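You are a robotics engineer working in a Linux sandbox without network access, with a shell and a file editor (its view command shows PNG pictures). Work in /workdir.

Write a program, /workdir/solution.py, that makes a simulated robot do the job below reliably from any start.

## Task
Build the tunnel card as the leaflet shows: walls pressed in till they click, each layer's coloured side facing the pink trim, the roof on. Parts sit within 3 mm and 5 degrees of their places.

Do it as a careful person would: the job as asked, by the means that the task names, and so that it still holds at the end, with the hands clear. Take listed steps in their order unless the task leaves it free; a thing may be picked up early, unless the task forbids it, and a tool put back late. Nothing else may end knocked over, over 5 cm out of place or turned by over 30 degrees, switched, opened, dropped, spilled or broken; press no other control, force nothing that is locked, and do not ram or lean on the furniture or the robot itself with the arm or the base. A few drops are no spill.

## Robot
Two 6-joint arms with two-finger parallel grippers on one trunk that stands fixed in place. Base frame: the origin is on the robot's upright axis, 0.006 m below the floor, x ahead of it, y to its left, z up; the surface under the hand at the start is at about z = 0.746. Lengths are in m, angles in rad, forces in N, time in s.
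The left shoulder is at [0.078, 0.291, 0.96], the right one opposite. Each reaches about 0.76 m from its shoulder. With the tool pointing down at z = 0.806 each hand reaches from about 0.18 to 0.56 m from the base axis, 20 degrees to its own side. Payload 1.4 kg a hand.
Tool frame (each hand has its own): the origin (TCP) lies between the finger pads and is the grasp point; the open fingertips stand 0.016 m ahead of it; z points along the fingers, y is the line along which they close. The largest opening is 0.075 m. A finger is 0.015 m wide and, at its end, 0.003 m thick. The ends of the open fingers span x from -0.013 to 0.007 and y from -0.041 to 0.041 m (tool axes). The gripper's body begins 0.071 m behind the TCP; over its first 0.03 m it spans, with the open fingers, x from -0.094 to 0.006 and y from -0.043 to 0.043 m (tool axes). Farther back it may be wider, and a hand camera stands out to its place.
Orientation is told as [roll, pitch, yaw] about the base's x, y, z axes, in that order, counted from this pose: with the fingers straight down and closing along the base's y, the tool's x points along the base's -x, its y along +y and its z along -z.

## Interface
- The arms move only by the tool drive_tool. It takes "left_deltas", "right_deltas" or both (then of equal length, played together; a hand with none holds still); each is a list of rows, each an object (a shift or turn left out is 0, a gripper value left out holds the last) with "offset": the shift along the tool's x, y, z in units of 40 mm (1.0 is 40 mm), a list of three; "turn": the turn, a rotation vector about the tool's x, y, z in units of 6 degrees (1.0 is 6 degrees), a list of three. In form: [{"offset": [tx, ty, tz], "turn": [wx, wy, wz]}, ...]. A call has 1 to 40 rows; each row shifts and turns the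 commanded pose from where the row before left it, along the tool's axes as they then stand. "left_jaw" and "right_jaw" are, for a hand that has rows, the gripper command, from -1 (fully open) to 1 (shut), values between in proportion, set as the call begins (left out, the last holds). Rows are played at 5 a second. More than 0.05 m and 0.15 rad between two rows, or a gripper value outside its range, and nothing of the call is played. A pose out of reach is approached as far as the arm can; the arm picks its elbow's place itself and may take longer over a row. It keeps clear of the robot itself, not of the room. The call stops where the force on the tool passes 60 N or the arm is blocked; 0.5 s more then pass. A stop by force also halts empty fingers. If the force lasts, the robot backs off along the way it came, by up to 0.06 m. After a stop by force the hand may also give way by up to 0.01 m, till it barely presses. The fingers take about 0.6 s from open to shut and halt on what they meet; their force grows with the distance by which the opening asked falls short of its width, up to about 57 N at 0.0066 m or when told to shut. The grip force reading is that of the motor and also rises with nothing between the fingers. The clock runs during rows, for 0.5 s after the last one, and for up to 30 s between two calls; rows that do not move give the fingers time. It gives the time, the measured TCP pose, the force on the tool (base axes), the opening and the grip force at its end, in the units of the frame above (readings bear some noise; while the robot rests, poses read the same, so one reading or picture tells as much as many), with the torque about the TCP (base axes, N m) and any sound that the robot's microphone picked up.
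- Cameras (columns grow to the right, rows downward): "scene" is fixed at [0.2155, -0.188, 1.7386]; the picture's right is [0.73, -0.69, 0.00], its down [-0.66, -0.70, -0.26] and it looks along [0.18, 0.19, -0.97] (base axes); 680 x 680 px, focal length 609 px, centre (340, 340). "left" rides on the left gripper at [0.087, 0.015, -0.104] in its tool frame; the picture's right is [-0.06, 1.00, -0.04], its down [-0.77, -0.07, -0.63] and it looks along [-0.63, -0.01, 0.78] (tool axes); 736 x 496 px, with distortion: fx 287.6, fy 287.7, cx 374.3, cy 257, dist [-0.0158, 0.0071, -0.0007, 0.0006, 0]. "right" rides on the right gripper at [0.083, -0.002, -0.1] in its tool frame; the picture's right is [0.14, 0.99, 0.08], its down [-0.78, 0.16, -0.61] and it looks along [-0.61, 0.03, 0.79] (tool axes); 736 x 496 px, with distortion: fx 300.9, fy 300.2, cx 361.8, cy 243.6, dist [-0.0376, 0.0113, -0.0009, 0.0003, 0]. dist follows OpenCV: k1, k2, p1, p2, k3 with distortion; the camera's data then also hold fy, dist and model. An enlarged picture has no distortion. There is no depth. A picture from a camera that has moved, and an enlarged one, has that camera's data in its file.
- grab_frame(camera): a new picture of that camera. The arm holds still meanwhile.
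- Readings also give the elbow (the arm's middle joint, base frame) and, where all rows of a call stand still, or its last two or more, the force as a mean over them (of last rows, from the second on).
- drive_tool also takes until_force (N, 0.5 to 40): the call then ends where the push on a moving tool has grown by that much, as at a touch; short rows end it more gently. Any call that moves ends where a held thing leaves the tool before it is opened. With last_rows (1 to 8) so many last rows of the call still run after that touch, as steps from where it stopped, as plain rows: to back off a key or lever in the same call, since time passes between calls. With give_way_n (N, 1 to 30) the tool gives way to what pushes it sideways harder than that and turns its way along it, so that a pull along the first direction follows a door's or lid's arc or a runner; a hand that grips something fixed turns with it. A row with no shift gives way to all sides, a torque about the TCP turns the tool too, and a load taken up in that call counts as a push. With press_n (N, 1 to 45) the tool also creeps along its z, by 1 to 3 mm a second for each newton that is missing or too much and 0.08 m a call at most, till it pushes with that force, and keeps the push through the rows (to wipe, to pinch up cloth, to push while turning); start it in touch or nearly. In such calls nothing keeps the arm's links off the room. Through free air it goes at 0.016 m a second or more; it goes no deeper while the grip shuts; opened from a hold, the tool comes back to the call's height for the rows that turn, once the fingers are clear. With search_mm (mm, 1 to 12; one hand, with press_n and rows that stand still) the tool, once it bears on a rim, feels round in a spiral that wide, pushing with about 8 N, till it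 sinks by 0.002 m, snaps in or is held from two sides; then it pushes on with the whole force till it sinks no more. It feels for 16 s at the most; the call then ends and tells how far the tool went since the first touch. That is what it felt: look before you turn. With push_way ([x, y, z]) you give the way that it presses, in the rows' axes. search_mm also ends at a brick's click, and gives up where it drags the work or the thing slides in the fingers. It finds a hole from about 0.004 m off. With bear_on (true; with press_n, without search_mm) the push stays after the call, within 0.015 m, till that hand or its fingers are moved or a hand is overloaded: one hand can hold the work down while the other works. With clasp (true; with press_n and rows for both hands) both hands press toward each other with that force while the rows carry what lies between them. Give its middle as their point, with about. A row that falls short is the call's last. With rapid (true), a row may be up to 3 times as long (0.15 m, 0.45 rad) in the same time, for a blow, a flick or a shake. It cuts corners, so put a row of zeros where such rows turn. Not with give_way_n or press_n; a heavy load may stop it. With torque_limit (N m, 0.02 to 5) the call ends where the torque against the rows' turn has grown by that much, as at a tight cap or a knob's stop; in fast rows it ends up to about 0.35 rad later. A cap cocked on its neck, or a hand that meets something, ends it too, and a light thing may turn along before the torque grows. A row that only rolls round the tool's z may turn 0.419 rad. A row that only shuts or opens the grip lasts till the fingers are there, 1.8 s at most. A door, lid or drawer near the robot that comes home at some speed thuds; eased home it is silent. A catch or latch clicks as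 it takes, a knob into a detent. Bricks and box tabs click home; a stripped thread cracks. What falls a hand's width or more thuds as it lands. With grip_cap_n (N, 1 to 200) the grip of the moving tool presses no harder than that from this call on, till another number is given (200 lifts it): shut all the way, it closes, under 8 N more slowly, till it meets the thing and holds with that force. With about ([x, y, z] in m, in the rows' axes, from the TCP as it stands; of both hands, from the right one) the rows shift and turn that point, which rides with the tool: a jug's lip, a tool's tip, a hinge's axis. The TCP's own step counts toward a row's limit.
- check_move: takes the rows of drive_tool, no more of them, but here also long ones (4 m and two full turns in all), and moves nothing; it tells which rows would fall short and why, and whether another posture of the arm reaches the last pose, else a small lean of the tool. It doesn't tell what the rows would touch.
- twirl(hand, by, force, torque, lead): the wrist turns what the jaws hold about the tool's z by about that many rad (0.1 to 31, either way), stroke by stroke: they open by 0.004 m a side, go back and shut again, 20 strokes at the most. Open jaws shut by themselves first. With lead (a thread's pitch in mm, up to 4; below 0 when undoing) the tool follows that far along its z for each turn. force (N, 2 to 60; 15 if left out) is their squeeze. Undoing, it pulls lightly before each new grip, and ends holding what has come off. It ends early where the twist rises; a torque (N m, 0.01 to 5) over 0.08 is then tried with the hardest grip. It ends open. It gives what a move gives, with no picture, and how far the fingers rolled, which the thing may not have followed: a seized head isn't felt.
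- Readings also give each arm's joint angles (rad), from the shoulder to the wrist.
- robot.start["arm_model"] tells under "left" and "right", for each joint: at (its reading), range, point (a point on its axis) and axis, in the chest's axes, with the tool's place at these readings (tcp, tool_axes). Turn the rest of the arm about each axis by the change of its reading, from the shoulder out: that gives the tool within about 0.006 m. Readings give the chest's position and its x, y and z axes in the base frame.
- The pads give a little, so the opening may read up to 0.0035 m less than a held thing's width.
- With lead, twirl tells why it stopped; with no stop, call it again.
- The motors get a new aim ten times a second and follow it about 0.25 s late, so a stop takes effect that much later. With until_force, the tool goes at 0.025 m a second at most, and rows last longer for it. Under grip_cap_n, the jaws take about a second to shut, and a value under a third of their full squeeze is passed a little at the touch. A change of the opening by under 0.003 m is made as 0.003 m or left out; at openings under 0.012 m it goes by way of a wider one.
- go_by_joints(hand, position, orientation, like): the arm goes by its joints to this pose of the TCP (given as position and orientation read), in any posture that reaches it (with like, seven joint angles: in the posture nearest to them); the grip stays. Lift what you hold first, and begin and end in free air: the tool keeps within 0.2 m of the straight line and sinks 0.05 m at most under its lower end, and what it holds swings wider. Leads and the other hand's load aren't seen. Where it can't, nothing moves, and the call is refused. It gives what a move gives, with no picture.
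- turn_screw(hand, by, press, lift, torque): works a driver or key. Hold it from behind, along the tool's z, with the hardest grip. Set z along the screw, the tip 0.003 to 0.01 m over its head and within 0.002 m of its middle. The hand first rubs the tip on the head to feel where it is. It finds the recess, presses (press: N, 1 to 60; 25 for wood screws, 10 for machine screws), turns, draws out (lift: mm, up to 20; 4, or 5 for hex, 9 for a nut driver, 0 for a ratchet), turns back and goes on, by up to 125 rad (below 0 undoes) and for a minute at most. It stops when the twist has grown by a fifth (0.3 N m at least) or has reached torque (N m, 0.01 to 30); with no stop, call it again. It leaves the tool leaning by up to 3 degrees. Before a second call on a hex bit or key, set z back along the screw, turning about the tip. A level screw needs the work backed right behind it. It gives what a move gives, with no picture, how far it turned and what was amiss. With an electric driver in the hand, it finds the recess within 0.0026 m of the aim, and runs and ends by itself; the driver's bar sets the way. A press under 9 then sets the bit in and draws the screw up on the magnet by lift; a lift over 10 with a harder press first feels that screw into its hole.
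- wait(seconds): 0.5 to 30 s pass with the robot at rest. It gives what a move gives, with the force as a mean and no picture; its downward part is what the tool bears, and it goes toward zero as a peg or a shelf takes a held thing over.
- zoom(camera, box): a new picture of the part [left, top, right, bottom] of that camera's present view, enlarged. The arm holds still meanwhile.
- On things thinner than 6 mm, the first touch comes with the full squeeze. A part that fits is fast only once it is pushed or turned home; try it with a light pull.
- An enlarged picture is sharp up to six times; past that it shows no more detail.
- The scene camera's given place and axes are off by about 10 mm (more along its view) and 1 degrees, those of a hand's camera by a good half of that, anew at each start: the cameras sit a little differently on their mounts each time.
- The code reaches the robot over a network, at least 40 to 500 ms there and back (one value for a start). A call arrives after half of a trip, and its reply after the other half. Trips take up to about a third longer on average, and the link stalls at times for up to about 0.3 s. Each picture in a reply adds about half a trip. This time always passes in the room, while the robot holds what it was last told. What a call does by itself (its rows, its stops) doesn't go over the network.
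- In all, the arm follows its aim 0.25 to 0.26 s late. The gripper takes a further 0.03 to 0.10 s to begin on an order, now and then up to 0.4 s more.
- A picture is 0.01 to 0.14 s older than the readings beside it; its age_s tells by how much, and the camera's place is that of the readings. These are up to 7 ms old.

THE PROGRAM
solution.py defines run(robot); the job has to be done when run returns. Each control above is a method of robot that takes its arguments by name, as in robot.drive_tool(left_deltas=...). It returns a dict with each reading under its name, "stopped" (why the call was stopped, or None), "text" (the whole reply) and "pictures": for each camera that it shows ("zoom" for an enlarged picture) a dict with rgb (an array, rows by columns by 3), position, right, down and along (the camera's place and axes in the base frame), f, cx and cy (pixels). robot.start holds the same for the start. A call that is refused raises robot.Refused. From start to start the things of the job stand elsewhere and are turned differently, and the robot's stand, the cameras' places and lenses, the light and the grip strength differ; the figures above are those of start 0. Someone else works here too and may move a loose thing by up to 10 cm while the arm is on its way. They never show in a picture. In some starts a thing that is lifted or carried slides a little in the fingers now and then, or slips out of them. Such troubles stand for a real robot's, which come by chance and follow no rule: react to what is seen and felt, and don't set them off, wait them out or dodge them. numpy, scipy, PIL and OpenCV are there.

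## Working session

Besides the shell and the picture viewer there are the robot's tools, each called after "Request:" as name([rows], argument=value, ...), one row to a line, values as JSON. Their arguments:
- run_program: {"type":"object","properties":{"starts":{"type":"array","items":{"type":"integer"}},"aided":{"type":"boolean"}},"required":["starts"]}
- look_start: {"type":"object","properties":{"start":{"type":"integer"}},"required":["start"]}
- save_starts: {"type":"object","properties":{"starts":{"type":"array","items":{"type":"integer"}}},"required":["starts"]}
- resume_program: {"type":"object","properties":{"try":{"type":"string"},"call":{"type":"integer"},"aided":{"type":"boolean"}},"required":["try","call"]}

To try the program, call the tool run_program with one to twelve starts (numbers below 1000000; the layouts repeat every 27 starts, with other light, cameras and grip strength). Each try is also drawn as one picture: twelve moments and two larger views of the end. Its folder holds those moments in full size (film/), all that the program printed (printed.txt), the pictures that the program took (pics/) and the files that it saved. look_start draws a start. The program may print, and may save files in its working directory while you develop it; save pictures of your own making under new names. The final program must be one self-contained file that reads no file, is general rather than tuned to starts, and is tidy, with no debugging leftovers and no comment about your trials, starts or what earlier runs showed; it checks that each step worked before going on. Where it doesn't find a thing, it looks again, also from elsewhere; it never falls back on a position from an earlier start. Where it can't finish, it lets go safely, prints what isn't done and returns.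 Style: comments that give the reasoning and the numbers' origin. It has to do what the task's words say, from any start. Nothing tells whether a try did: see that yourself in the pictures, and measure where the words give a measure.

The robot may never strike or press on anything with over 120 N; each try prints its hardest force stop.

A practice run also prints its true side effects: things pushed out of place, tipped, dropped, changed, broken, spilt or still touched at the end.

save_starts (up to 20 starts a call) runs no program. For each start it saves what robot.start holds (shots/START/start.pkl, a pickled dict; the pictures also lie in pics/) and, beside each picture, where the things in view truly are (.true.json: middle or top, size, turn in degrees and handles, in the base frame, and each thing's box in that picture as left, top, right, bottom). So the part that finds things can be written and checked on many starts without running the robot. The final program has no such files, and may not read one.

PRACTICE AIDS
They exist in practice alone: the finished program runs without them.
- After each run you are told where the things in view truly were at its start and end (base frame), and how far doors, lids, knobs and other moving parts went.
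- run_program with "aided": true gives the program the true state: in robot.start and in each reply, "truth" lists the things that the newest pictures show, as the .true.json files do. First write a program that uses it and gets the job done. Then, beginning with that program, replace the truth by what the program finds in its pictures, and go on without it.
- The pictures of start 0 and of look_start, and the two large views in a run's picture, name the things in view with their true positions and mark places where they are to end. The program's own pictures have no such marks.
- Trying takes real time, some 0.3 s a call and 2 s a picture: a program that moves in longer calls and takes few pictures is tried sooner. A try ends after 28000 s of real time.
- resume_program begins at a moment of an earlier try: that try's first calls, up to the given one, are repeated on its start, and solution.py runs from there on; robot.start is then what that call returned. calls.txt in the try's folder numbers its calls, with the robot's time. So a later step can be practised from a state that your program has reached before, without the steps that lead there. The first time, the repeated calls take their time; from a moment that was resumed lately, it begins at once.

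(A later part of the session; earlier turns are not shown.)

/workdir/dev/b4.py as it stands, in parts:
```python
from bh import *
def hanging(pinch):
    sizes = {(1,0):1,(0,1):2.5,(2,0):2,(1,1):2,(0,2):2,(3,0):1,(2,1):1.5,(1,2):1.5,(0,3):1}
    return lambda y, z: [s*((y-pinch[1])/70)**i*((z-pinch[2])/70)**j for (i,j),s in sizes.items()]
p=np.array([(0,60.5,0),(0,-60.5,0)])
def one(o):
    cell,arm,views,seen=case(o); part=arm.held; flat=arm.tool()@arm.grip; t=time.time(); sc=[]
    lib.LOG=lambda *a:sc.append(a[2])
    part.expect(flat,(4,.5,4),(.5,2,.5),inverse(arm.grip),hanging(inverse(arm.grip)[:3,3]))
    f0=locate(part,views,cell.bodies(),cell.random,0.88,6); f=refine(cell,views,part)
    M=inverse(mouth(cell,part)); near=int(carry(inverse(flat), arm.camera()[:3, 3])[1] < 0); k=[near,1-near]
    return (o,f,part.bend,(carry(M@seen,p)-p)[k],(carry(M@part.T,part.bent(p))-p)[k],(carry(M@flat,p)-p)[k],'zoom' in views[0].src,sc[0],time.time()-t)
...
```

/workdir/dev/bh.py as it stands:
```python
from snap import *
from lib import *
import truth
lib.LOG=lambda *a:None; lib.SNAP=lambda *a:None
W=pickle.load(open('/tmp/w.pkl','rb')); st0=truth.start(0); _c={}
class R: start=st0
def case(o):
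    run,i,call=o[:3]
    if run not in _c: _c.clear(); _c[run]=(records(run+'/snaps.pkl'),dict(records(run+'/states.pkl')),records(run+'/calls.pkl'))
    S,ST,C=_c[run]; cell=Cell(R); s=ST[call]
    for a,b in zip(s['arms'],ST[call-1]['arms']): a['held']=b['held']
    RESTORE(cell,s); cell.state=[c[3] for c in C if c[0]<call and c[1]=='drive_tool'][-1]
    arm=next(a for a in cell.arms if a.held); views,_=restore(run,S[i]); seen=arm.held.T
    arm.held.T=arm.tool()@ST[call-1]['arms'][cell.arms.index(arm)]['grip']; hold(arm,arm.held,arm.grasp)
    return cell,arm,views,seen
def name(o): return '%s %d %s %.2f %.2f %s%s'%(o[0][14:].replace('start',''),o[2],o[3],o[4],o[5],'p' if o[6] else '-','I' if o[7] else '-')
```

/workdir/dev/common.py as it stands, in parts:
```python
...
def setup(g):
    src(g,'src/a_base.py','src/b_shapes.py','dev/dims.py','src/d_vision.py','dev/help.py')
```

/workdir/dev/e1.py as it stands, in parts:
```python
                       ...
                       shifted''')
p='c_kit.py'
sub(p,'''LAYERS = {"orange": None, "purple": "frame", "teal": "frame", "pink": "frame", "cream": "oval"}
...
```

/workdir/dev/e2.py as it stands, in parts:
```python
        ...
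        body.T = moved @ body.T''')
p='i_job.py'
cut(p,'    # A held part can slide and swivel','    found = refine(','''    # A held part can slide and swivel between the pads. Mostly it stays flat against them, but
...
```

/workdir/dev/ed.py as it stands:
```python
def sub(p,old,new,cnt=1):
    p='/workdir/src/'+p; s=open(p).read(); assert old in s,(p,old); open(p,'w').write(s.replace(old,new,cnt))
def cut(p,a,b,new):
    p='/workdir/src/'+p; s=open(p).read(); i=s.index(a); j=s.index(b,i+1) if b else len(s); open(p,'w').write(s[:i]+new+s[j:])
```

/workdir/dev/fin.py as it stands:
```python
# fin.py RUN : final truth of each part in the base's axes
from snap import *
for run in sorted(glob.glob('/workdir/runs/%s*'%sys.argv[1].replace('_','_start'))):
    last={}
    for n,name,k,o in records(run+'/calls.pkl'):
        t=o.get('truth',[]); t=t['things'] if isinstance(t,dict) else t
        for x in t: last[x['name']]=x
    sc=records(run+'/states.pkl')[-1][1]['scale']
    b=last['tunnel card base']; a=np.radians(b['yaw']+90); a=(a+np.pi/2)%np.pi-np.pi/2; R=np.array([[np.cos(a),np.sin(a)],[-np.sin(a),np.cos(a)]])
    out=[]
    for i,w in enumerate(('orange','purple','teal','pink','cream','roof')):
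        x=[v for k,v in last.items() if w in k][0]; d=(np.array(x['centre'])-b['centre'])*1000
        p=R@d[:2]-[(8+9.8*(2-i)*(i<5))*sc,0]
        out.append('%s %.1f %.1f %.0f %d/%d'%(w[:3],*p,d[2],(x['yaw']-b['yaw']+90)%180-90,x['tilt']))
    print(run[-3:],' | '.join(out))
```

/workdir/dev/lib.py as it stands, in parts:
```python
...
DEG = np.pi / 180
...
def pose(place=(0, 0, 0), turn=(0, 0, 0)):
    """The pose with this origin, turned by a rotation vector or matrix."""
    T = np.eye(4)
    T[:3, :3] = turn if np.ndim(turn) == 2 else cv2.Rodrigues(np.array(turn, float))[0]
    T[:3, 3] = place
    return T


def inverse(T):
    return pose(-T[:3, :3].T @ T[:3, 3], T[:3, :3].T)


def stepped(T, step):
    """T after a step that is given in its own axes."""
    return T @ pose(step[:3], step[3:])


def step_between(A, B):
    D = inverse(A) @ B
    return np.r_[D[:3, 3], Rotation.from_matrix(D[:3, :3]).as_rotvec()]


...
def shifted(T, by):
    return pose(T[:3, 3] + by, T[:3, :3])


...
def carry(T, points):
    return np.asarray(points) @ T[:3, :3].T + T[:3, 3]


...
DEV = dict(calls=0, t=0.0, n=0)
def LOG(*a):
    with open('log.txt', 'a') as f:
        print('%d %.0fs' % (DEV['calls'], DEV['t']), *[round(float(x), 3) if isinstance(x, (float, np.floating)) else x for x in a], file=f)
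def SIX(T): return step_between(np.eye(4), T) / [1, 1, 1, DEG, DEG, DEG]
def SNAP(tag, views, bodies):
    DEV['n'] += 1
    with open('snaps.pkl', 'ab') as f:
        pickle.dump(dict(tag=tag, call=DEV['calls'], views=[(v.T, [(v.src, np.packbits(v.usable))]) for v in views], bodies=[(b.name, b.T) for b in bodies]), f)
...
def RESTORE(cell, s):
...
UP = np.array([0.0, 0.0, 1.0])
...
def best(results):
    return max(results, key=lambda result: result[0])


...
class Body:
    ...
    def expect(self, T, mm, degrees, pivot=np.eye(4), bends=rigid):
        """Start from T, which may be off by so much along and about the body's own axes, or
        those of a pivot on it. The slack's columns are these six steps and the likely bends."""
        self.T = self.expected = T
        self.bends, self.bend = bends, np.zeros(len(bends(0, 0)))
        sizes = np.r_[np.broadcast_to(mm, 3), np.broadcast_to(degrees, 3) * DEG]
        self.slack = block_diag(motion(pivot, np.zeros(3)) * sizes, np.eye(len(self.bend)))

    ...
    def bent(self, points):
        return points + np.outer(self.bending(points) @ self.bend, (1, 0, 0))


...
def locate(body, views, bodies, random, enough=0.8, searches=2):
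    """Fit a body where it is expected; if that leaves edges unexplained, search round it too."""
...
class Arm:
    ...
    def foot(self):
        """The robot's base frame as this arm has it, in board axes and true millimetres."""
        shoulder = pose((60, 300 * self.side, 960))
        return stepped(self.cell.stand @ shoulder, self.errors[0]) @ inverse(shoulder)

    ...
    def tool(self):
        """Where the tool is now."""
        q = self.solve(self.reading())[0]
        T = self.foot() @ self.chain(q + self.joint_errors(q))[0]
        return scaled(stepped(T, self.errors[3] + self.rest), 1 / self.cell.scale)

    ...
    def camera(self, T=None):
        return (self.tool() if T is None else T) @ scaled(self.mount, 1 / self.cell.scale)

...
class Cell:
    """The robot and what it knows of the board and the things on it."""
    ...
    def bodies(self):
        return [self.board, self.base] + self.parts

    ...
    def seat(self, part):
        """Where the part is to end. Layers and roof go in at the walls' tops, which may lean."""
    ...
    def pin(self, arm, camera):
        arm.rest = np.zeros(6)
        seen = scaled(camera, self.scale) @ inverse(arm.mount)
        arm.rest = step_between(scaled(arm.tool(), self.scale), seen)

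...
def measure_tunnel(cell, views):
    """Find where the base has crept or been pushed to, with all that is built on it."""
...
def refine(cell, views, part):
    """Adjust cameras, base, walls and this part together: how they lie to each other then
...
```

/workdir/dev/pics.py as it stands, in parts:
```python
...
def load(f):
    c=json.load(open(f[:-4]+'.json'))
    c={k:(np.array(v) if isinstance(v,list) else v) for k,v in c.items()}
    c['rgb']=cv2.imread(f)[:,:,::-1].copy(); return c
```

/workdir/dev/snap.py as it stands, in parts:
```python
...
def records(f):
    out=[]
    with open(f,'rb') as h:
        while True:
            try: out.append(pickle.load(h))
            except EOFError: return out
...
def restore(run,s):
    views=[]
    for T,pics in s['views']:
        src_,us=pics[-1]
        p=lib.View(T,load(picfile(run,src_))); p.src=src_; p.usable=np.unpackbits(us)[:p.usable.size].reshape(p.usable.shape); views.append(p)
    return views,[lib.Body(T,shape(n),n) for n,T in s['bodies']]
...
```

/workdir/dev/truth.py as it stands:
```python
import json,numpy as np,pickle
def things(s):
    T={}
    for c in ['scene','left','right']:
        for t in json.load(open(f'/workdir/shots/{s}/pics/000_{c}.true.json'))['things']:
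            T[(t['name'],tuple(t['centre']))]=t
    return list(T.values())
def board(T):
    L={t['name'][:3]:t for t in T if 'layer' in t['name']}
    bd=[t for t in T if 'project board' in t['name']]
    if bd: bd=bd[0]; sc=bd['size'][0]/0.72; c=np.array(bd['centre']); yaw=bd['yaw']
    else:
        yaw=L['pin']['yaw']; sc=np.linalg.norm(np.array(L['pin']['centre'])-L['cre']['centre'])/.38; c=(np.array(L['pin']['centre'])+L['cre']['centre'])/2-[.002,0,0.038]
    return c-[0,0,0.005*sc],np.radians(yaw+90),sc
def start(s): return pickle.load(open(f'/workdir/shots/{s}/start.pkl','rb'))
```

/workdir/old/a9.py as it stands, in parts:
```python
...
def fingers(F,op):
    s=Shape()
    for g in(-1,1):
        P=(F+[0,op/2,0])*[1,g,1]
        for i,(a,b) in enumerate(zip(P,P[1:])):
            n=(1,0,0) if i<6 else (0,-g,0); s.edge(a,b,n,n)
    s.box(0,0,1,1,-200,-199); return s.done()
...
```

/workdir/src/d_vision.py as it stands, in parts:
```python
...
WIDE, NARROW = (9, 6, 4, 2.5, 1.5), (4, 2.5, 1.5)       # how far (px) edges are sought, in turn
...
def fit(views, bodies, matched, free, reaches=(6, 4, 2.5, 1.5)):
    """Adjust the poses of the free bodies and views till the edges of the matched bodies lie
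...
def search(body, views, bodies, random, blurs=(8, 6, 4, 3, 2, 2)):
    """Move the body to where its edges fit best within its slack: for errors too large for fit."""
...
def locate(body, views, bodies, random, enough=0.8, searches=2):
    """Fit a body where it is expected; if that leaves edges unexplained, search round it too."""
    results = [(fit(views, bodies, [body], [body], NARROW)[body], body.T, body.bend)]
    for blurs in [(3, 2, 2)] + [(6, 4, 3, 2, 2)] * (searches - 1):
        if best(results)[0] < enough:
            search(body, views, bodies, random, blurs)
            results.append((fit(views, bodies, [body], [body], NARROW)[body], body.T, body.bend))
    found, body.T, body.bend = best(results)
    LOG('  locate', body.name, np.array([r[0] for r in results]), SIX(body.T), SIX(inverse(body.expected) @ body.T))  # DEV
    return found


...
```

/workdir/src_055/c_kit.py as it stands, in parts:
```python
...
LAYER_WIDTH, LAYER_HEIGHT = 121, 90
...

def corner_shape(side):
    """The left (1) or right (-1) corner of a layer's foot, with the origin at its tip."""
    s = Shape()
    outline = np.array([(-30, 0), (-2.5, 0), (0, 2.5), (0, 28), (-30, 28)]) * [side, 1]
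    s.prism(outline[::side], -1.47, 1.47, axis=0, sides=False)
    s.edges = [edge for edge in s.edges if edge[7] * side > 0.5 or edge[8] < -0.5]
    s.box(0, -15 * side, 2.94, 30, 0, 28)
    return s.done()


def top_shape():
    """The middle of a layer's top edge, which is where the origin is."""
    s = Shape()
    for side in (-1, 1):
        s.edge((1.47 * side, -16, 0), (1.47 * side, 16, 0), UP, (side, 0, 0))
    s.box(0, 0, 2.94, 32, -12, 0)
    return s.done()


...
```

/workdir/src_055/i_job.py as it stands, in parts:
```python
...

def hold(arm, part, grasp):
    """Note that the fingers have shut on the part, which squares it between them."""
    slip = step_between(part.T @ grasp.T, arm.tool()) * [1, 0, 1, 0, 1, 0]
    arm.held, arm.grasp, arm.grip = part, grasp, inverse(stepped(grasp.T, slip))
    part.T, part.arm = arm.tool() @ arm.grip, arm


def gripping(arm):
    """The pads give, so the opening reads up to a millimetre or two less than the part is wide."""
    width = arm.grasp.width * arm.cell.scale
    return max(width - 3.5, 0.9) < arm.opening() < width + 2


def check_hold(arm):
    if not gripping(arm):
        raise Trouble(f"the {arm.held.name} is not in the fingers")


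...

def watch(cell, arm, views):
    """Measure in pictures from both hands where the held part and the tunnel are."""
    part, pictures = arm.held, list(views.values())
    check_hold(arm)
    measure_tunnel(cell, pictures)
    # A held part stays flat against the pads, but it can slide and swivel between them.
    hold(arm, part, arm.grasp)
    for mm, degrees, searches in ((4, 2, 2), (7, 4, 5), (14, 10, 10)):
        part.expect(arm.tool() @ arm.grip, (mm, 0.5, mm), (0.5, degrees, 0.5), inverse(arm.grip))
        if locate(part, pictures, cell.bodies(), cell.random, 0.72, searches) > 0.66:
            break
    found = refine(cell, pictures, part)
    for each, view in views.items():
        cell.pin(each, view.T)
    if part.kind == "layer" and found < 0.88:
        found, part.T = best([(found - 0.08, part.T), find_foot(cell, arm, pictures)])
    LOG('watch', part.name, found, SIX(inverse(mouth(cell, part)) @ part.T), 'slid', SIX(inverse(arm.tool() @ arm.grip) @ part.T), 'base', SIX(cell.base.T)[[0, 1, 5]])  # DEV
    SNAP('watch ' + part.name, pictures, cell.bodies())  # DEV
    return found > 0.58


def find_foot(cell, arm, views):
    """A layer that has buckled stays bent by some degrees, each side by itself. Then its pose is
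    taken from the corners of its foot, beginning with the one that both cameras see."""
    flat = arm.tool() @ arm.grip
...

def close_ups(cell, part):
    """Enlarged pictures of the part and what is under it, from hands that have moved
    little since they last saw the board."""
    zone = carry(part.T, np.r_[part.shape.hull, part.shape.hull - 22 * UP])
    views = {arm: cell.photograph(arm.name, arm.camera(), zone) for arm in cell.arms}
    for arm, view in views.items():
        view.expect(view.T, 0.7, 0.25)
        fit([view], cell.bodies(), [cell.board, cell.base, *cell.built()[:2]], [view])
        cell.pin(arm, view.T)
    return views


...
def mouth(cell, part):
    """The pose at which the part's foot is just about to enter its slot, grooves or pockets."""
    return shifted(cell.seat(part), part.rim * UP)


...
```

```bash
cd /workdir && ls runs | tail -20; python3 dev/sum.py 055 | cut -c1-260
```

```text
048_start78
049_start78
050_start78
051_start78
052_start78
053_start78
054_start78
055_start101
055_start102
055_start103
055_start105
055_start107
055_start84
055_start89
055_start90
055_start92
055_start95
055_start97
055_start99
056_start99
84 lef:0 P24/1/1 rig:1 P21/1/1 ora:0 pur:0 w194(0.64 0 0 1 -0 -0 0) tea:0 pin:0 cre:0 roo:0 P6/1/0
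89 lef:1 P36/3/1 rig:0 P27/1/1 ora:0 pur:0 tea:0 pin:0 w300(0.49 3 -0 0 -0 0 -5) w302(0.73 -2 1 -0 -0 -0 2) w321(0.53 7 1 2 1 0 -7) w325(0.47 4 -0 1 -0 0 -6) !325<cream layer is not to be seen> w331(0.59 3 -0 1 0 -0 -7) w334(0.44 -2 -0 0 -0 -0 -1) !334<cream l
90 lef:0 P42/4/1 rig:0 P36/3/1 ora:0 pur:0 p172(0.90 -0.0 -0.5 66.5 -2.3 0.3 -0.2) loosen tea:0 p214(0.90 0.1 0.7 53.7 1.4 0.1 0.4) loosen w237(0.67 1 3 0 0 -0 -0) pin:0 cre:0 roo:0 P6/1/0
92 w37(0.83 1 -0 -11 -0 -2 0) lef:0 P18/0/1 rig:0 P15/1/1 ora:0 w134(0.73 0 -2 3 0 -0 0) w147(0.32 -2 4 -4 3 1 0) w151(0.74 -2 -2 -0 0 2 -0) w167(0.33 7 0 -0 -0 0 5) w182(0.90 3 1 0 -0 -2 -1) pur:2 tea:0 p222(0.82 0.3 1.4 86.2 0.2 -0.5 0.2) loosen p234(0.94 0.
95 w39(0.73 2 -0 -4 -0 -1 0) lef:1 P12/2/1 rig:0 P9/1/1 ora:0 pur:0 tea:0 w252(0.60 0 1 0 -0 0 0) pin:0 cre:0 roo:0 P6/1/0
97 wide10(0.272) w37(0.83 2 -0 -6 -0 -2 0) lef:0 P6/1/1 rig:1 P12/1/1 ora:0 wide183(0.263) w190(0.70 -0 -1 -3 -0 -0 -0) w193(0.75 3 -1 0 0 -0 -0) w203(0.72 3 -0 1 -0 0 -1) pur:0 p211(0.82 -2.4 0.1 5.1 0.9 -1.2 0.7) !211<purple layer is not in its place> tea:0 
99 lef:0 P18/1/1 rig:0 P15/1/1 ora:1 pur:0 w237(0.83 -4 2 1 -1 0 -0) tea:1 w290(0.40 -0 -0 -0 0 -0 -1) pin:1 cre:0 roo:0 P6/1/0
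101 lef:0 P6/2/1 w71(0.78 1 -0 -3 0 -1 -0) rig:0 P6/1/1 ora:0 pur:0 tea:0 w212(0.28 -0 1 10 2 1 -1) pin:1 cre:0 w318(0.91 0 3 0 -0 -0 0) roo:0 P6/1/0
102 lef:0 P39/4/1 rig:0 P30/1/1 ora:0 w152(0.92 1 3 4 0 -1 0) pur:0 tea:0 pin:0 cre:0 roo:0 P6/1/0
103 lef:0 P36/3/1 w83(0.82 -6 -1 -1 -1 0 -0) rig:0 P33/1/1 ora:1 pur:0 tea:0 p233(0.93 0.7 0.6 58.7 1.7 -1.0 -0.1) loosen p245(0.90 -0.1 0.6 49.5 1.4 -0.1 0.2) loosen p265(0.89 0.7 0.1 53.8 0.6 -0.4 -0.1) loosen w313(0.34 0 0 7 0 -1 -0) w334(0.74 3 -0 0 -0 0 -
105 lef:0 P12/1/1 rig:0 P15/1/1 ora:0 pur:0 tea:0 p222(0.90 -0.1 0.4 87.5 0.2 -0.2 -0.3) loosen p234(0.84 0.4 0.6 77.3 3.7 0.1 0.2) loosen p265(0.86 0.1 0.7 79.7 0.7 -0.6 -0.4) loosen p286(0.81 0.2 0.4 67.6 2.2 0.8 0.5) loosen p298(0.89 -0.2 0.4 71.9 0.6 0.3 0
107 w38(0.76 2 0 -6 -0 -2 0) lef:0 P6/1/1 rig:0 P6/2/1 ora:0 pur:0 tea:0 p196(0.92 0.3 0.3 89.8 -0.1 0.3 -0.3) loosen p210(0.88 -0.5 -0.5 90.8 -1.1 0.8 -0.9) loosen pin:0 cre:0 !298<right arm was stopped in row 6> w360(0.89 -0 0 -2 2 0 0) roo:0 P6/1/0
```

```bash
cd /workdir && cat dev/resume.py; echo -----; cat dev/x1.py; echo -----; cat dev/log.py; echo ----; python3 dev/fin.py 055 | cut -c1-200
```

```text
# resume.py RUN CALL exp.py : solution.py = dev build + state before call CALL+1 + exp.py's trial(cell)
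from snap import *
import base64,zlib,truth
run=rundir(sys.argv[1]); call=int(sys.argv[2]); s=dict(records(run+'/states.pkl'))[call]
pics={c:load(run+'/pics/000_%s.png'%c) for c in ('left','right','scene')}
for d in pics.values(): d['rgb']=d['rgb']*0
blob=base64.b64encode(zlib.compress(pickle.dumps((s,pics,truth.start(0)['arm_model'])))).decode()
open('/tmp/res.py','w').write(open(sys.argv[3]).read()+'''
def run(robot):
    import base64, zlib
    s, pics, model = pickle.loads(zlib.decompress(base64.b64decode("%s")))
    robot = Spy(robot); robot.start = dict(robot.start, pictures=pics, arm_model=model); DEV['calls'] = %d
    cell = DEV['cell'] = Cell(robot); RESTORE(cell, s)
    try: trial(cell)
    except Exception: LOG(traceback.format_exc()); print(traceback.format_exc()[-300:])
'''%(blob,call))
subprocess.run(['python3','/workdir/build.py','dev','/tmp/res.py'])
-----
def trial(cell):
    arm = next(a for a in cell.arms if a.held)
    def go(d, n=1, z=1, **k):
        s = arm.command[:3, :3].T @ np.array(d, float)
        rows = [{"offset": (s / 40).tolist()}] * n + [{"offset": [0, 0, 0]}] * z
        cell.note(cell.robot.drive_tool(**{arm.name + '_deltas': rows}, **k)); arm.command = shifted(arm.command, n * np.array(d, float))
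        LOG('J', d, n, z, (arm.reading() - arm.command)[:3, 3].round(1), (np.delete(cell.state[arm.name + '_joint angles'], 2) * 1000).astype(int), cell.state[arm.name + '_force'], cell.state[arm.name + '_wrist_torque'])
    go((0, 0, 2), 5)
    for i in range(6): go((0, 0, 0))
    for i in range(4): go((0, 0, 0), 8)
    for i in range(16): go((0, 0, -.3))
    for i in range(8): go((0, 0, -1))
    for i in range(4): go((0, 0, -.3), 10)
    for i in range(10): go((-.3, 0, 0))
    for i in range(10): go((.3, 0, 0))
    for i in range(5): go((0, 0, 2), 4); go((0, 0, -2), 4)
-----
import pickle, time, traceback
np.set_printoptions(precision=2, suppress=True, linewidth=250)
DEV = dict(calls=0, t=0.0, n=0)
def LOG(*a):
    with open('log.txt', 'a') as f:
        print('%d %.0fs' % (DEV['calls'], DEV['t']), *[round(float(x), 3) if isinstance(x, (float, np.floating)) else x for x in a], file=f)
def SIX(T): return step_between(np.eye(4), T) / [1, 1, 1, DEG, DEG, DEG]
def SNAP(tag, views, bodies):
    DEV['n'] += 1
    with open('snaps.pkl', 'ab') as f:
        pickle.dump(dict(tag=tag, call=DEV['calls'], views=[(v.T, [(v.src, np.packbits(v.usable))]) for v in views], bodies=[(b.name, b.T) for b in bodies]), f)
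class Spy:
    def __init__(s, robot): s.r = robot; s.start = robot.start; s.Refused = robot.Refused
    def __getattr__(s, name):
        def call(**k):
            if 'cell' in DEV:
                with open('states.pkl', 'ab') as f: pickle.dump((DEV['calls'], STATE(DEV['cell'])), f)
            DEV['calls'] += 1
            o = getattr(s.r, name)(**k)
            DEV['t'] = o.get('time', DEV['t'])
            for c, d in o.get('pictures', {}).items(): d['src'] = '%03d_%s' % (DEV['calls'], c)
            if name not in ('zoom', 'grab_frame'):
                extra = [l for l in o['text'].split('\n') if not l.startswith(('time', 'left_', 'right_', 'chest', 'left joints', 'right joints'))]
                if extra or o['stopped']: LOG('  TEXT', extra, o['stopped'])
            with open('calls.pkl', 'ab') as f: pickle.dump((DEV['calls'], name, k, {a: b for a, b in o.items() if a != 'pictures'}), f)
            return o
        return call
def GR(G): return '(%.0f %.0f %.0f|t%.0f to%.0f%s)' % (*G[:3, 3], np.degrees(np.arccos(np.clip(-G[2, 2], -1, 1))), np.degrees(np.arctan2(-G[1, 0], -G[0, 0])), ' flip' if G[2, 0] > 0.01 else '')
def STATE(cell):
    return dict(stand=cell.stand, scale=cell.scale, base=cell.base.T, sight=[(a.name, q, T) for a, q, T in cell.sightings],
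                arms=[dict({k: getattr(a, k) for k in ('mount', 'command', 'errors', 'rest', 'grip')}, grasp=a.grasp and tuple(a.grasp), held=a.held and a.held.name) for a in cell.arms],
                parts=[(p.kind, p.name, p.T, p.place, p.placed, p.clicked, p.arm and p.arm.name) for p in cell.parts])
def RESTORE(cell, s):
    cell.stand, cell.scale, cell.base.T = s['stand'], s['scale'], s['base']; cell.parts = []
    cell.sightings = [(cell.arms[a == 'right'], q, T) for a, q, T in s['sight']]
    for kind, name, T, place, placed, *more in s['parts']:
        p = Part(kind, name, (0, 0, 0), place[:3, 3]); p.T, p.placed = T, placed; cell.parts.append(p)
        if more: p.clicked, p.arm = more[0], more[1] and cell.arms[more[1] == 'right']
        if kind == 'layer': p.shape, p.colour = [(layer_shape(l[1]), l[2]) for l in LAYERS if l[0] in name][0]
    for a, d in zip(cell.arms, s['arms']):
        vars(a).update(d); a.held = next((p for p in cell.parts if p.name == d['held']), None)
        if a.held: a.held.arm = a
        a.grasp = Grasp(*d['grasp']) if d.get('grasp') else Grasp(inverse(a.grip), d['width'], 0) if d.get('width') else None
----
101 ora -0.2 0.0 50 0/0 | pur -0.5 0.0 43 0/0 | tea 0.1 0.0 45 0/0 | pin -0.2 0.0 49 0/0 | cre 0.4 0.0 51 0/0 | roo 0.1 -1.0 101 1/0
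102 ora 0.7 -0.5 50 0/0 | pur 0.4 -0.3 43 0/0 | tea 1.1 0.8 45 0/0 | pin 0.8 0.0 49 0/0 | cre 0.5 0.2 51 0/0 | roo 0.1 -0.1 102 0/0
103 ora 0.8 0.5 50 0/0 | pur -0.5 0.3 43 0/0 | tea 0.1 0.1 45 0/0 | pin 0.8 1.0 49 0/0 | cre 0.4 0.8 51 0/0 | roo 0.1 -0.9 101 0/0
105 ora -0.3 -0.1 51 0/0 | pur -0.6 0.2 43 0/0 | tea 2.0 0.7 46 -1/1 | pin -0.3 0.9 49 0/0 | cre -0.5 0.2 51 0/0 | roo 0.0 0.6 102 1/0
107 ora 1.0 0.1 48 0/0 | pur 0.3 0.8 41 0/0 | tea 1.4 -0.6 43 0/0 | pin 0.7 0.1 46 0/0 | cre 1.0 0.7 48 0/0 | roo 0.4 -0.6 97 0/0
t84 ora 0.8 0.1 50 0/0 | pur 0.5 0.1 43 0/0 | tea 2.2 0.9 45 -1/0 | pin 0.9 1.1 49 0/0 | cre 0.6 1.1 51 0/0 | roo 0.2 1.2 102 0/0
t89 ora 0.4 -0.5 51 0/0 | pur 0.2 0.7 44 0/0 | tea 0.0 0.9 46 0/0 | pin -0.2 1.0 50 0/0 | cre -50.8 -18.9 40 0/4 | roo 94.2 -218.8 8 -37/0
t90 ora 0.4 1.1 49 0/0 | pur -0.1 1.4 42 0/0 | tea 0.3 0.7 45 0/0 | pin 0.8 1.0 48 0/0 | cre 0.2 0.4 50 0/0 | roo 0.3 -0.3 100 0/0
t92 ora -0.3 0.9 50 0/0 | pur 0.4 1.3 42 0/0 | tea 0.1 0.6 45 -1/0 | pin -0.3 0.9 48 0/0 | cre 0.4 0.2 50 -1/0 | roo 0.1 0.6 101 -1/0
t95 ora 0.6 -0.4 49 0/0 | pur -0.0 0.1 42 0/0 | tea 0.4 0.6 44 0/1 | pin -0.3 0.1 47 0/0 | cre 0.1 0.6 49 0/0 | roo 1.3 -0.5 99 0/0
t97 ora -0.5 -0.1 50 0/0 | pur 0.3 -0.4 43 0/0 | tea 0.0 -0.7 45 -1/0 | pin -0.2 -0.1 49 0/0 | cre -0.4 -0.4 51 0/0 | roo 0.0 -0.7 102 0/0
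t99 ora -0.2 0.3 49 0/0 | pur 0.1 0.2 42 0/0 | tea 0.4 0.2 44 0/0 | pin -0.3 0.2 47 0/0 | cre 0.0 0.2 49 0/0 | roo -0.6 0.3 98 0/0
```

```bash
cd /workdir/dev && cat > e.py <<'EOF'
from ed import *
cut('c_kit.py','def corner_shape','def top_shape','''def hanging(pinch):
    """How a layer bends that hangs by this point. Once it has been strained it stays bent by some
    degrees, each side by itself; the numbers are the likely bends 70 mm from the fingers."""
    sizes = {(1, 0): 1, (0, 1): 2.5, (2, 0): 2, (1, 1): 2, (0, 2): 2,
             (3, 0): 1, (2, 1): 1.5, (1, 2): 1.5, (0, 3): 1}
    return lambda y, z: [size * ((y - pinch[1]) / 70) ** i * ((z - pinch[2]) / 70) ** j
                         for (i, j), size in sizes.items()]


''')
cut('i_job.py','def hold(','def gripping','''def pinch_on(arm):
    """The tool's pose on the held part, which can slide and swivel between the pads but stays
    flat against them."""
    slip = step_between(arm.held.T @ arm.grasp.T, arm.tool()) * [1, 0, 1, 0, 1, 0]
    return stepped(arm.grasp.T, slip)


def hold(arm, part, grasp):
    """Note that the fingers have shut on the part."""
    arm.held, arm.grasp, part.arm = part, grasp, arm
    arm.grip = inverse(pinch_on(arm))
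    part.T = arm.tool() @ arm.grip


''')
cut('i_job.py','def watch(','def close_ups','''def watch(cell, arm, views):
    """Measure in pictures from both hands where the held part and the tunnel are."""
    part, pictures = arm.held, list(views.values())
    check_hold(arm)
    measure_tunnel(cell, pictures)
    pinch, results = pinch_on(arm), []
    bends = hanging(pinch[:3, 3]) if part.kind == "layer" else rigid
    for mm, degrees, searches in ((4, 2, 5), (7, 4, 5), (14, 10, 10)):
        part.expect(arm.tool() @ inverse(pinch), (mm, 0.5, mm), (0.5, degrees, 0.5), pinch, bends)
        if locate(part, pictures, cell.bodies(), cell.random, 0.72 if bends is rigid else 0.88, searches) > 0.7:
            break
    found = refine(cell, pictures, part)
    for each, view in views.items():
        cell.pin(each, view.T)
    DEV['bend'] = part.bend @ part.bend  # DEV
    # It is the foot that has to go in, so a bent layer is given the pose of its foot.
    left, right = part.bent(np.array([(0, LAYER_WIDTH / 2, 0), (0, -LAYER_WIDTH / 2, 0)]))
    part.expect(part.T @ pose((left + right) / 2, UP * (right - left)[0] / LAYER_WIDTH), 1, 1)
    LOG('watch', part.name, found, SIX(inverse(mouth(cell, part)) @ part.T), 'slid', SIX(inverse(arm.tool() @ arm.grip) @ part.T), 'base', SIX(cell.base.T)[[0, 1, 5]], 'bend', DEV['bend'])  # DEV
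    SNAP('watch ' + part.name, pictures, cell.bodies())  # DEV
    return found > 0.58


''')
EOF
python3 e.py && cd .. && python3 build.py lib && cat dev/b0.py && cat dev/snap.py | head -50
```

```text
# collect all layer watches
from snap import *
out=[]
for run in sorted(glob.glob('/workdir/runs/055_start*'))+sorted(glob.glob('/workdir/runs/047_start*'))+sorted(glob.glob('/workdir/runs/039_start*')):
    S=records(run+'/snaps.pkl'); L=open(run+'/log.txt').read().split('\n')
    for i,s in enumerate(S):
        if s['tag'].startswith('watch') and 'layer' in s['tag']:
            ll=[l for l in L if l.startswith('%d '%s['call'])]
            w=[l for l in ll if ' watch ' in l][0]; flat=[max(map(float,re.search(r'\[([^\]]*)\]',l).group(1).split())) for l in ll if 'locate' in l and 'layer' in l]
            after=any(l.startswith('%d '%(s['call']-2)) and ' peck ' in l for l in L); IN=any(' IN ' in l for l in ll)
            out.append((run,i,s['call'],s['tag'][6:9],max(flat),float(w.split()[5]),after,IN))
pickle.dump(out,open('/tmp/w.pkl','wb')); print(len(out))
for o in out:
    if o[4]<0.6 or (o[6] and not o[7]): print(o[0][14:].replace('start',''),*o[1:6],'peck' if o[6] else '','IN' if o[7] else '',end=' | ')
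# snap.py RUN [index|tag ...] [-k picture] : overlays of snapshots
import sys; sys.path.insert(0,'/workdir/dev')
from common import *
import subprocess
subprocess.run(['python3','/workdir/build.py','lib'])
import lib; g=vars(lib)
def records(f):
    out=[]
    with open(f,'rb') as h:
        while True:
            try: out.append(pickle.load(h))
            except EOFError: return out
_sh={}
def shape(n):
    if n not in _sh:
        _sh[n]=lib.board_shape() if n=='board' else lib.base_shape() if n=='base' else lib.wall_shape() if 'wall' in n else lib.roof_shape() if 'roof' in n else lib.layer_shape(None if 'orange' in n else 'oval' if 'cream' in n else 'frame')
    return _sh[n]
_map={}
def picfile(run,src_):
    if run not in _map:
        calls=[c[0] for c in records(run+'/calls.pkl') if c[1] in ('grab_frame','zoom')]
        files=sorted(glob.glob(run+'/pics/*.png'),key=lambda f:int(f.split('/')[-1].split('_')[0]))
        _map[run]=dict(zip(calls[::-1],files[::-1]))
    return _map[run][int(src_.split('_')[0])]
def restore(run,s):
    views=[]
    for T,pics in s['views']:
        src_,us=pics[-1]
        p=lib.View(T,load(picfile(run,src_))); p.src=src_; p.usable=np.unpackbits(us)[:p.usable.size].reshape(p.usable.shape); views.append(p)
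    return views,[lib.Body(T,shape(n),n) for n,T in s['bodies']]
def rundir(r): return r if '/' in r else sorted(glob.glob('/workdir/runs/'+(r.replace('_','_start') if '_' in r else '*_start'+r)))[-1]
if __name__=='__main__':
    import argparse
    ap=argparse.ArgumentParser(); ap.add_argument('run'); ap.add_argument('idx',nargs='*',type=int); ap.add_argument('-k',type=int,default=-1); ap.add_argument('-s',type=float,default=1); ap.add_argument('-c',type=int,default=2); ap.add_argument('-v',type=int,nargs='*'); ap.add_argument('-raw',action='store_true')
    a=ap.parse_args(); run=rundir(a.run); S=records(run+'/snaps.pkl')
    if not a.idx: print([(i,s['tag'],s['call']) for i,s in enumerate(S)]); sys.exit()
    ims=[]
    for i in a.idx:
        views,bodies=restore(run,S[i])
        for j,v in enumerate(views):
            if a.v and j not in a.v: continue
            im=overlay(g,v,[] if a.raw else bodies,a.k,a.s*736/v.size[0]); cv2.putText(im,f"{i} {S[i]['tag']} {v.src}",(5,15),0,0.5,(0,255,255),1); ims.append(im)
    tile(ims,min(a.c,len(ims)))
```

```bash
cd /workdir/dev && cat > b6.py <<'EOF'
from bh import *
p=np.array([(0,60.5,0),(0,-60.5,0)])
rg=np.random.default_rng(int(sys.argv[1])); bad=0; ts=[]
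for o in [W[i] for i in rg.choice(len(W),45,replace=False)]:
    res=[]
    for k in range(2):
        cell,arm,views,seen=case(o); part=arm.held
        s=k*np.r_[rg.normal()*4,0,rg.normal()*3-6,0,rg.normal()*2*DEG,0]
        arm.grip=stepped(np.eye(4),-s)@arm.grip; part.T=arm.tool()@arm.grip
        V={min(cell.arms,key=lambda a:np.linalg.norm((a.camera()-v.T)[:3,3])):v for v in views}
        t=time.time(); ok=watch(cell,arm,V); ts.append(time.time()-t); res.append((ok,carry(inverse(mouth(cell,part))@part.T,p)-p))
    d=res[1][1]-res[0][1]
    if not(res[0][0] and res[1][0]) or abs(d).max()>.6: print(name(o),res[0][0],res[1][0],s[[0,2,4]],d.ravel())
print(np.percentile(ts[::2],[50,100]),np.percentile(ts[1::2],[50,100]))
EOF
export OMP_NUM_THREADS=1; (python3 b6.py 0 > /tmp/o0 2>&1 & python3 b6.py 1 > /tmp/o1 2>&1; wait); cat /tmp/o0 /tmp/o1
```

```text
039_24 161 pur 0.48 0.43 -- True False [ 4.02 -7.85  0.06] [ 0.37  7.17 -0.08 12.45  6.81 -1.51]
047_54 188 tea 0.84 0.76 -- True True [-9.   -4.84 -0.02] [ -0.95  -0.59 -13.84  -1.11  -0.58 -12.73]
039_41 133 ora 0.87 0.91 -- True True [ 0.14 -8.23 -0.04] [-0.67  0.69  0.42 -0.01  0.69 -0.75]
[0.25 3.4 ] [0.76 3.36]
039_24 167 pur 0.73 0.72 -- True True [-4.78 -3.35  0.02] [-0.13 -0.43 -0.72 -0.27 -0.36  0.25]
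055_97 238 tea 0.80 0.71 -- True True [-3.8  -5.98 -0.04] [ 0.81  0.04 -0.85  0.66  0.04 -0.98]
055_89 331 cre 0.51 0.59 -- True True [ 0.67 -4.35 -0.04] [ 0.03 -1.75 -0.07 -1.52 -1.78  0.19]
055_101 212 pin 0.35 0.28 p- False False [ 1.49 -8.02 -0.  ] [-0.09 -5.28  0.05  0.86 -5.24 -0.63]
[0.26 2.74] [0.53 2.71]
```

```bash
cd /workdir/dev && cat > e.py <<'EOF'
from ed import *
cut('i_job.py','        if locate(part, pictures, cell.bodies(), cell.random, 0.72 if','    found = refine(cell, pictures, part)','''        found = locate(part, pictures, cell.bodies(), cell.random, 0.86, searches)
        results.append((found - mm / 200, part.T, part.bend))       # a small slip is likelier
        if best(results)[0] > 0.76:
            break
    _, part.T, part.bend = best(results)
''')
EOF
python3 e.py; sed -e "s/and 'layer' in s\['tag'\]/and 'layer' not in s['tag']/; s/and 'layer' in l\]/and 'tunnel' not in l]/; s#/tmp/w.pkl#/tmp/w2.pkl#; s/float(w.split()\[5\])/0/" b0.py | head -11 > b0w.py; export OMP_NUM_THREADS=1; python3 b0w.py
cat > b7.py <<'EOF'
from bh import *
W=pickle.load(open('/tmp/w2.pkl','rb')); ds=[];ts=[]
for o in W[int(sys.argv[1])::2]:
    cell,arm,views,seen=case(o); part=arm.held
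    V={min(cell.arms,key=lambda a:np.linalg.norm((a.camera()-v.T)[:3,3])):v for v in views}; sc=[]
    lib.LOG=lambda *a:sc.append(a[2]) if a[1]==part.name else 0
    t=time.time(); ok=watch(cell,arm,V); ts.append(time.time()-t); d=SIX(inverse(seen)@part.T); ds.append(d)
    if not ok or abs(d).max()>.7: print(name(o),views[0].src,ok,d,sc[0][0],sc[-1])
print(np.percentile(ts,[50,100]),np.std(ds,0))
EOF
(python3 b7.py 0 > /tmp/o0 2>&1 & python3 b7.py 1 > /tmp/o1 2>&1; wait); cat /tmp/o0 /tmp/o1; (python3 b6.py 0 > /tmp/o0 2>&1 & python3 b6.py 2 > /tmp/o1 2>&1; wait); cat /tmp/o0 /tmp/o1
```

```text
Traceback (most recent call last):
  File "/workdir/dev/b7.py", line 2, in <module>
    W=pickle.load(open('/tmp/w2.pkl','rb')); ds=[];ts=[]
                  ~~~~^^^^^^^^^^^^^^^^^^^^
FileNotFoundError: [Errno 2] No such file or directory: '/tmp/w2.pkl'
Traceback (most recent call last):
  File "/workdir/dev/b7.py", line 2, in <module>
    W=pickle.load(open('/tmp/w2.pkl','rb')); ds=[];ts=[]
                  ~~~~^^^^^^^^^^^^^^^^^^^^
FileNotFoundError: [Errno 2] No such file or directory: '/tmp/w2.pkl'
039_24 161 pur 0.48 0.43 -- True False [ 4.02 -7.85  0.06] [  1.77 -17.66  -1.46  -2.5  -16.96   2.23]
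039_41 133 ora 0.87 0.91 -- True True [ 0.14 -8.23 -0.04] [-0.66  0.68  0.42 -0.01  0.69 -0.75]
[0.25 3.59] [0.53 3.33]
055_89 300 cre 0.51 0.49 -- True True [ 2.59 -6.59 -0.01] [-0.06 -2.84 -0.07 -3.   -2.87  0.46]
039_24 161 pur 0.48 0.43 -- True False [-5.58 -4.71 -0.03] [ 0.46  5.26 -0.18  8.89  4.66 -9.05]
047_62 239 cre 0.83 0.75 -- True True [ 4.17 -4.48 -0.07] [-0.07  0.43  0.93  0.36  0.43 -0.38]
055_84 133 ora 0.84 0.78 -- True True [ -4.94 -11.33  -0.01] [-0.49  0.95  0.05  0.01  0.96 -0.46]
055_97 190 pur 0.75 0.70 -- True True [-2.72 -6.88  0.  ] [-0.05 -0.02  0.18 -0.11 -0.02 -0.62]
[0.26 3.38] [0.51 3.42]
```

```bash
cd /workdir/dev && echo "pickle.dump(out,open('/tmp/w2.pkl','wb')); print(len(out))" >> b0w.py; export OMP_NUM_THREADS=1; tail -4 b0w.py | cut -c1-150; sed -e "s/and 'layer' in s\['tag'\]/and 'layer' not in s['tag']/; s/and 'layer' in l\]/and 'tunnel' not in l]/; s#/tmp/w.pkl#/tmp/w2.pkl#; s/float(w.split()\[5\])/0/" b0.py | head -12 > b0w.py; python3 b0w.py; (python3 b7.py 0 > /tmp/o0 2>&1 & python3 b7.py 1 > /tmp/o1 2>&1; wait); cat /tmp/o0 /tmp/o1
```

```text
            w=[l for l in ll if ' watch ' in l][0]; flat=[max(map(float,re.search(r'\[([^\]]*)\]',l).group(1).split())) for l in ll if 'locate' in l a
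            after=any(l.startswith('%d '%(s['call']-2)) and ' peck ' in l for l in L); IN=any(' IN ' in l for l in ll)
            out.append((run,i,s['call'],s['tag'][6:9],max(flat),0,after,IN))
pickle.dump(out,open('/tmp/w2.pkl','wb')); print(len(out))
328
055_97 53 lef 0.85 0.00 pI 052_zoom True [ 0.    0.08 -1.78 -0.04  0.02 -0.03] 0.9107704558619835 0.9137249744163143
047_70 398 roo 0.31 0.00 -- 397_left False [ 0.24 -0.34 -1.36 -1.15 -0.46  0.08] 0.19766789917334948 0.30804270189228405
047_70 406 roo 0.28 0.00 -- 405_left False [-0.06  0.01  0.02  0.03 -0.04  0.01] 0.16619183378276686 0.2670779849689171
047_70 414 roo 0.28 0.00 -- 413_left False [-0.04 -0.34 -0.07 -0.37 -0.01 -0.17] 0.2298798636222942 0.2778121310590754
039_41 38 lef 0.74 0.00 -- 037_right True [ 0.09 -0.08 -4.18 -0.02 -0.14 -0.02] 0.7495819999408907 0.7810794097671065
039_41 52 lef 0.82 0.00 -I 051_zoom True [0.04 0.03 1.03 0.02 0.03 0.01] 0.8219806320825154 0.8497885123344133
[0.97 4.01] [0.05 0.06 0.38 0.1  0.04 0.02]
047_70 392 roo 0.25 0.00 -- 391_zoom False [ 0.66  3.12  0.2  -1.06  0.69  0.29] 0.2199908781671267 0.22305645005900596
047_70 400 roo 0.31 0.00 -- 399_zoom False [ 0.11  0.02 -0.04  0.    0.01 -0.  ] 0.14080081612990203 0.30169289851720504
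047_70 408 roo 0.29 0.00 -- 407_zoom False [ 0.05 -5.62  0.1  -0.2  -0.06 -0.18] 0.15287818266149641 0.27695153142281254
047_70 416 roo 0.28 0.00 -- 415_zoom False [-0.16 -0.02  0.35 -0.41 -0.   -0.29] 0.17117862529235886 0.2665471877858115
039_41 41 lef 0.79 0.00 -- 040_zoom True [-0.02 -0.   -4.24 -0.04 -0.01 -0.02] 0.7974051339250172 0.8730369408928415
[1.01 4.19] [0.07 0.5  0.34 0.1  0.06 0.04]
```

```bash
cd /workdir/dev && cat > e.py <<'EOF'
from ed import *
sub('d_vision.py','''    """Fit a body where it is expected; if that leaves edges unexplained, search round it too."""
    results = [(fit(views, bodies, [body], [body], NARROW)[body], body.T, body.bend)]
    for blurs in [(3, 2, 2)] + [(6, 4, 3, 2, 2)] * (searches - 1):
        if best(results)[0] < enough:
            search(body, views, bodies, random, blurs)
            results.append((fit(views, bodies, [body], [body], NARROW)[body], body.T, body.bend))
''','''    """Fit a body where it is expected; if that leaves edges unexplained, search round it for a
    clearly better fit."""
    results = [(fit(views, bodies, [body], [body], NARROW)[body], body.T, body.bend)]
    for blurs in [(3, 2, 2)] + [(6, 4, 3, 2, 2)] * (searches - 1):
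        if best(results)[0] < enough:
            search(body, views, bodies, random, blurs)
            found = fit(views, bodies, [body], [body], NARROW)[body]
            results.append((found - 0.01, body.T, body.bend))
''')
EOF
python3 e.py
cat > p1.py <<'EOF'
from bh import *
def seated(y,z):
    u,v=y/60,z/45-1
    return [s*(1-u*u)*u**i*v**j for (i,j),s in {(0,0):1.2,(0,1):1.2,(1,0):1,(1,1):1,(0,2):.5}.items()]+[.5*v*v,.7*u*v]
out=[]
runs=sorted(glob.glob('/workdir/runs/055_start*'))+sorted(glob.glob('/workdir/runs/047_start*'))
for run in runs[int(sys.argv[1])::2]:
    S,ST=records(run+'/snaps.pkl'),dict(records(run+'/states.pkl')); L=open(run+'/log.txt').read().split('\n')
    for i,s in enumerate(S):
        if s['tag'].startswith('placed') and 'layer' in s['tag'] and s['call'] in ST:
            cell=Cell(R); RESTORE(cell,ST[s['call']]); part=next(p for p in cell.parts if p.name==s['tag'][7:]); part.placed=False
            views,_=restore(run,s); old=SIX(inverse(cell.seat(part))@part.T); results=[]; t=time.time()
            f0=[l for l in L if l.startswith('%d '%s['call']) and 'PLACED' in l][0].split()[5]
            for height in range(0, part.rim + 4, 8):
                part.expect(shifted(cell.seat(part), height * UP), (0.5, 0.7, 2.5), np.array([0.7,.3,.3]) + height / part.rim,bends=seated)
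                found = locate(part, views, cell.bodies(), cell.random,.85,4 if height==0 else 2)
                results.append((found + 0.05 * (height == 0), part.T, part.bend))
            b=best(results); part.expect(b[1], 1, 1,bends=seated); part.bend=b[2]
            found = refine(cell, views, part); new=SIX(inverse(cell.seat(part))@part.T)
            second=max([r[0] for r in results if abs((r[1]-b[1])[2,3])>2.5])
            bow=carry(inverse(cell.seat(part))@part.T,part.bent(np.array([(0,0,90.),(0,0,45),(0,0,0)])))[:,0]
            out.append((run[14:].replace('start',''),s['call'],part.name[:3],len(views),float(f0),old,found,second,new,bow,time.time()-t))
pickle.dump(out,open('/tmp/p%s.pkl'%sys.argv[1],'wb'))
EOF
cat > p2.py <<'EOF'
from common import *
D=pickle.load(open('/tmp/p0.pkl','rb'))+pickle.load(open('/tmp/p1.pkl','rb')); np.set_printoptions(precision=1,suppress=True)
for d in D:
    if abs(d[5][2]-d[8][2])>.8 or d[6]<.72 or d[6]-d[7]<.06 or abs(d[9]).max()>2: print(*d[:5],'z%.1f'%d[5][2],'new %.2f 2nd %.2f'%d[6:8],d[8],d[9])
np.set_printoptions(precision=2)
print(len(D),np.percentile([d[6] for d in D],[0,5,25,50,90]),np.percentile([d[8][2] for d in D if d[5][2]<2],[0,5,50,95,100]),np.mean([d[10] for d in D]))
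EOF
export OMP_NUM_THREADS=1; cd .. ; python3 build.py lib; cd dev; (timeout 570 python3 p1.py 0 & timeout 570 python3 p1.py 1; wait); python3 p2.py
```

```text
055_103 340 pin 2 1.0 z0.0 new 0.83 2nd 0.72 [ 1.   0.   0.   0.1 -0.  -0.5] [0.5 2.1 2.1]
055_107 210 tea 2 0.88 z90.8 new 0.79 2nd 0.68 [-0.1  0.3 86.5  0.2  0.1 -0.9] [-0.4 -0.6 -0.3]
055_107 232 tea 4 1.0 z0.0 new 0.94 2nd 0.58 [ 0.8 -0.   0.5 -0.5 -0.5  0.3] [2.4 2.1 2.3]
055_92 222 tea 2 0.822 z86.2 new 0.89 2nd 0.66 [-0.   0.8 87.1  0.9 -0.8 -0.3] [-0.4  0.2  1.3]
055_92 234 tea 2 0.939 z95.7 new 0.97 2nd 0.78 [ 0.2 -1.5 95.4 -0.2  1.6  0.6] [2.7 1.8 0.6]
055_92 245 tea 2 0.938 z95.9 new 0.94 2nd 0.76 [ 0.  -1.7 95.8 -0.1  1.8  0.6] [3.2 1.8 0.2]
055_97 211 pur 4 0.82 z5.1 new 0.81 2nd 0.61 [-2.1  0.3  5.1  0.8 -1.4  0.6] [-4.4 -3.3 -2.5]
047_78 267 tea 4 0.878 z-0.3 new 0.85 2nd 0.66 [ 0.6  0.3  0.1 -0.  -0.2  0.1] [2.4 1.9 1.9]
047_78 288 tea 4 0.928 z2.6 new 0.86 2nd 0.56 [ 0.6  0.4  0.3 -0.5 -0.7  0.2] [3.4 3.2 3.3]
047_78 306 tea 4 0.935 z0.4 new 0.83 2nd 0.51 [-0.1  0.4  0.3 -0.5 -0.3  0.5] [3.8 3.6 3.8]
047_78 321 tea 4 0.935 z0.2 new 0.86 2nd 0.63 [ 0.4  0.4  0.3 -0.7 -0.4  0.2] [3.8 3.7 3.9]
047_78 336 tea 4 0.437 z3.2 new 0.60 2nd 0.41 [ 2.9 -1.2  0.6  0.2  2.  -1. ] [10.   8.8  9.5]
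047_78 349 tea 4 0.489 z9.5 new 0.70 2nd 0.53 [ 0.7 -1.8  2.4  2.8 -1.2  0.3] [7.5 7.6 8.3]
055_105 234 tea 2 0.845 z77.3 new 0.84 2nd 0.82 [-0.3  1.9 78.1  4.3  0.5  0.5] [ 0.7  0.1 -0.5]
055_105 286 tea 2 0.814 z67.6 new 0.87 2nd 0.78 [ 0.4  0.2 65.4  0.9  0.   0.8] [1.  1.4 2.2]
055_105 360 tea 4 1.0 z0.0 new 0.80 2nd 0.50 [ 1.8  0.   0.3 -0.5 -1.3 -0.4] [3.8 3.7 3.7]
055_95 271 pin 2 1.0 z0.0 new 0.80 2nd 0.80 [ 1.1 -0.8  0.   0.2 -0.3 -0.2] [-0.1  1.5  0.8]
055_99 261 tea 4 1.0 z0.0 new 0.93 2nd 0.67 [ 1.2  0.1  0.4 -0.6 -0.7  0.3] [2.3 2.  2. ]
047_74 166 pur 4 0.57 z70.3 new 0.87 2nd 0.52 [-0.2  0.1 71.  -2.1  1.3 -0.7] [-0.3 -1.  -2.4]
047_74 266 tea 4 0.916 z0.5 new 0.72 2nd 0.57 [ 1.   0.4  0.6 -0.3 -0.9 -0.1] [3.6 3.4 3.8]
047_76 295 tea 4 0.898 z-0.0 new 0.95 2nd 0.66 [ 0.4  0.2  0.1 -0.3 -0.3  0.1] [2.1 1.9 2.1]
047_80 171 pur 2 0.935 z89.9 new 0.95 2nd 0.59 [ 0.   0.2 89.8 -0.6  2.1 -0.1] [3.4 1.9 0.3]
151 [0.6  0.83 0.9  0.94 0.97] [-0.32 -0.14  0.16  0.44  0.6 ] 3.750340311732513
```

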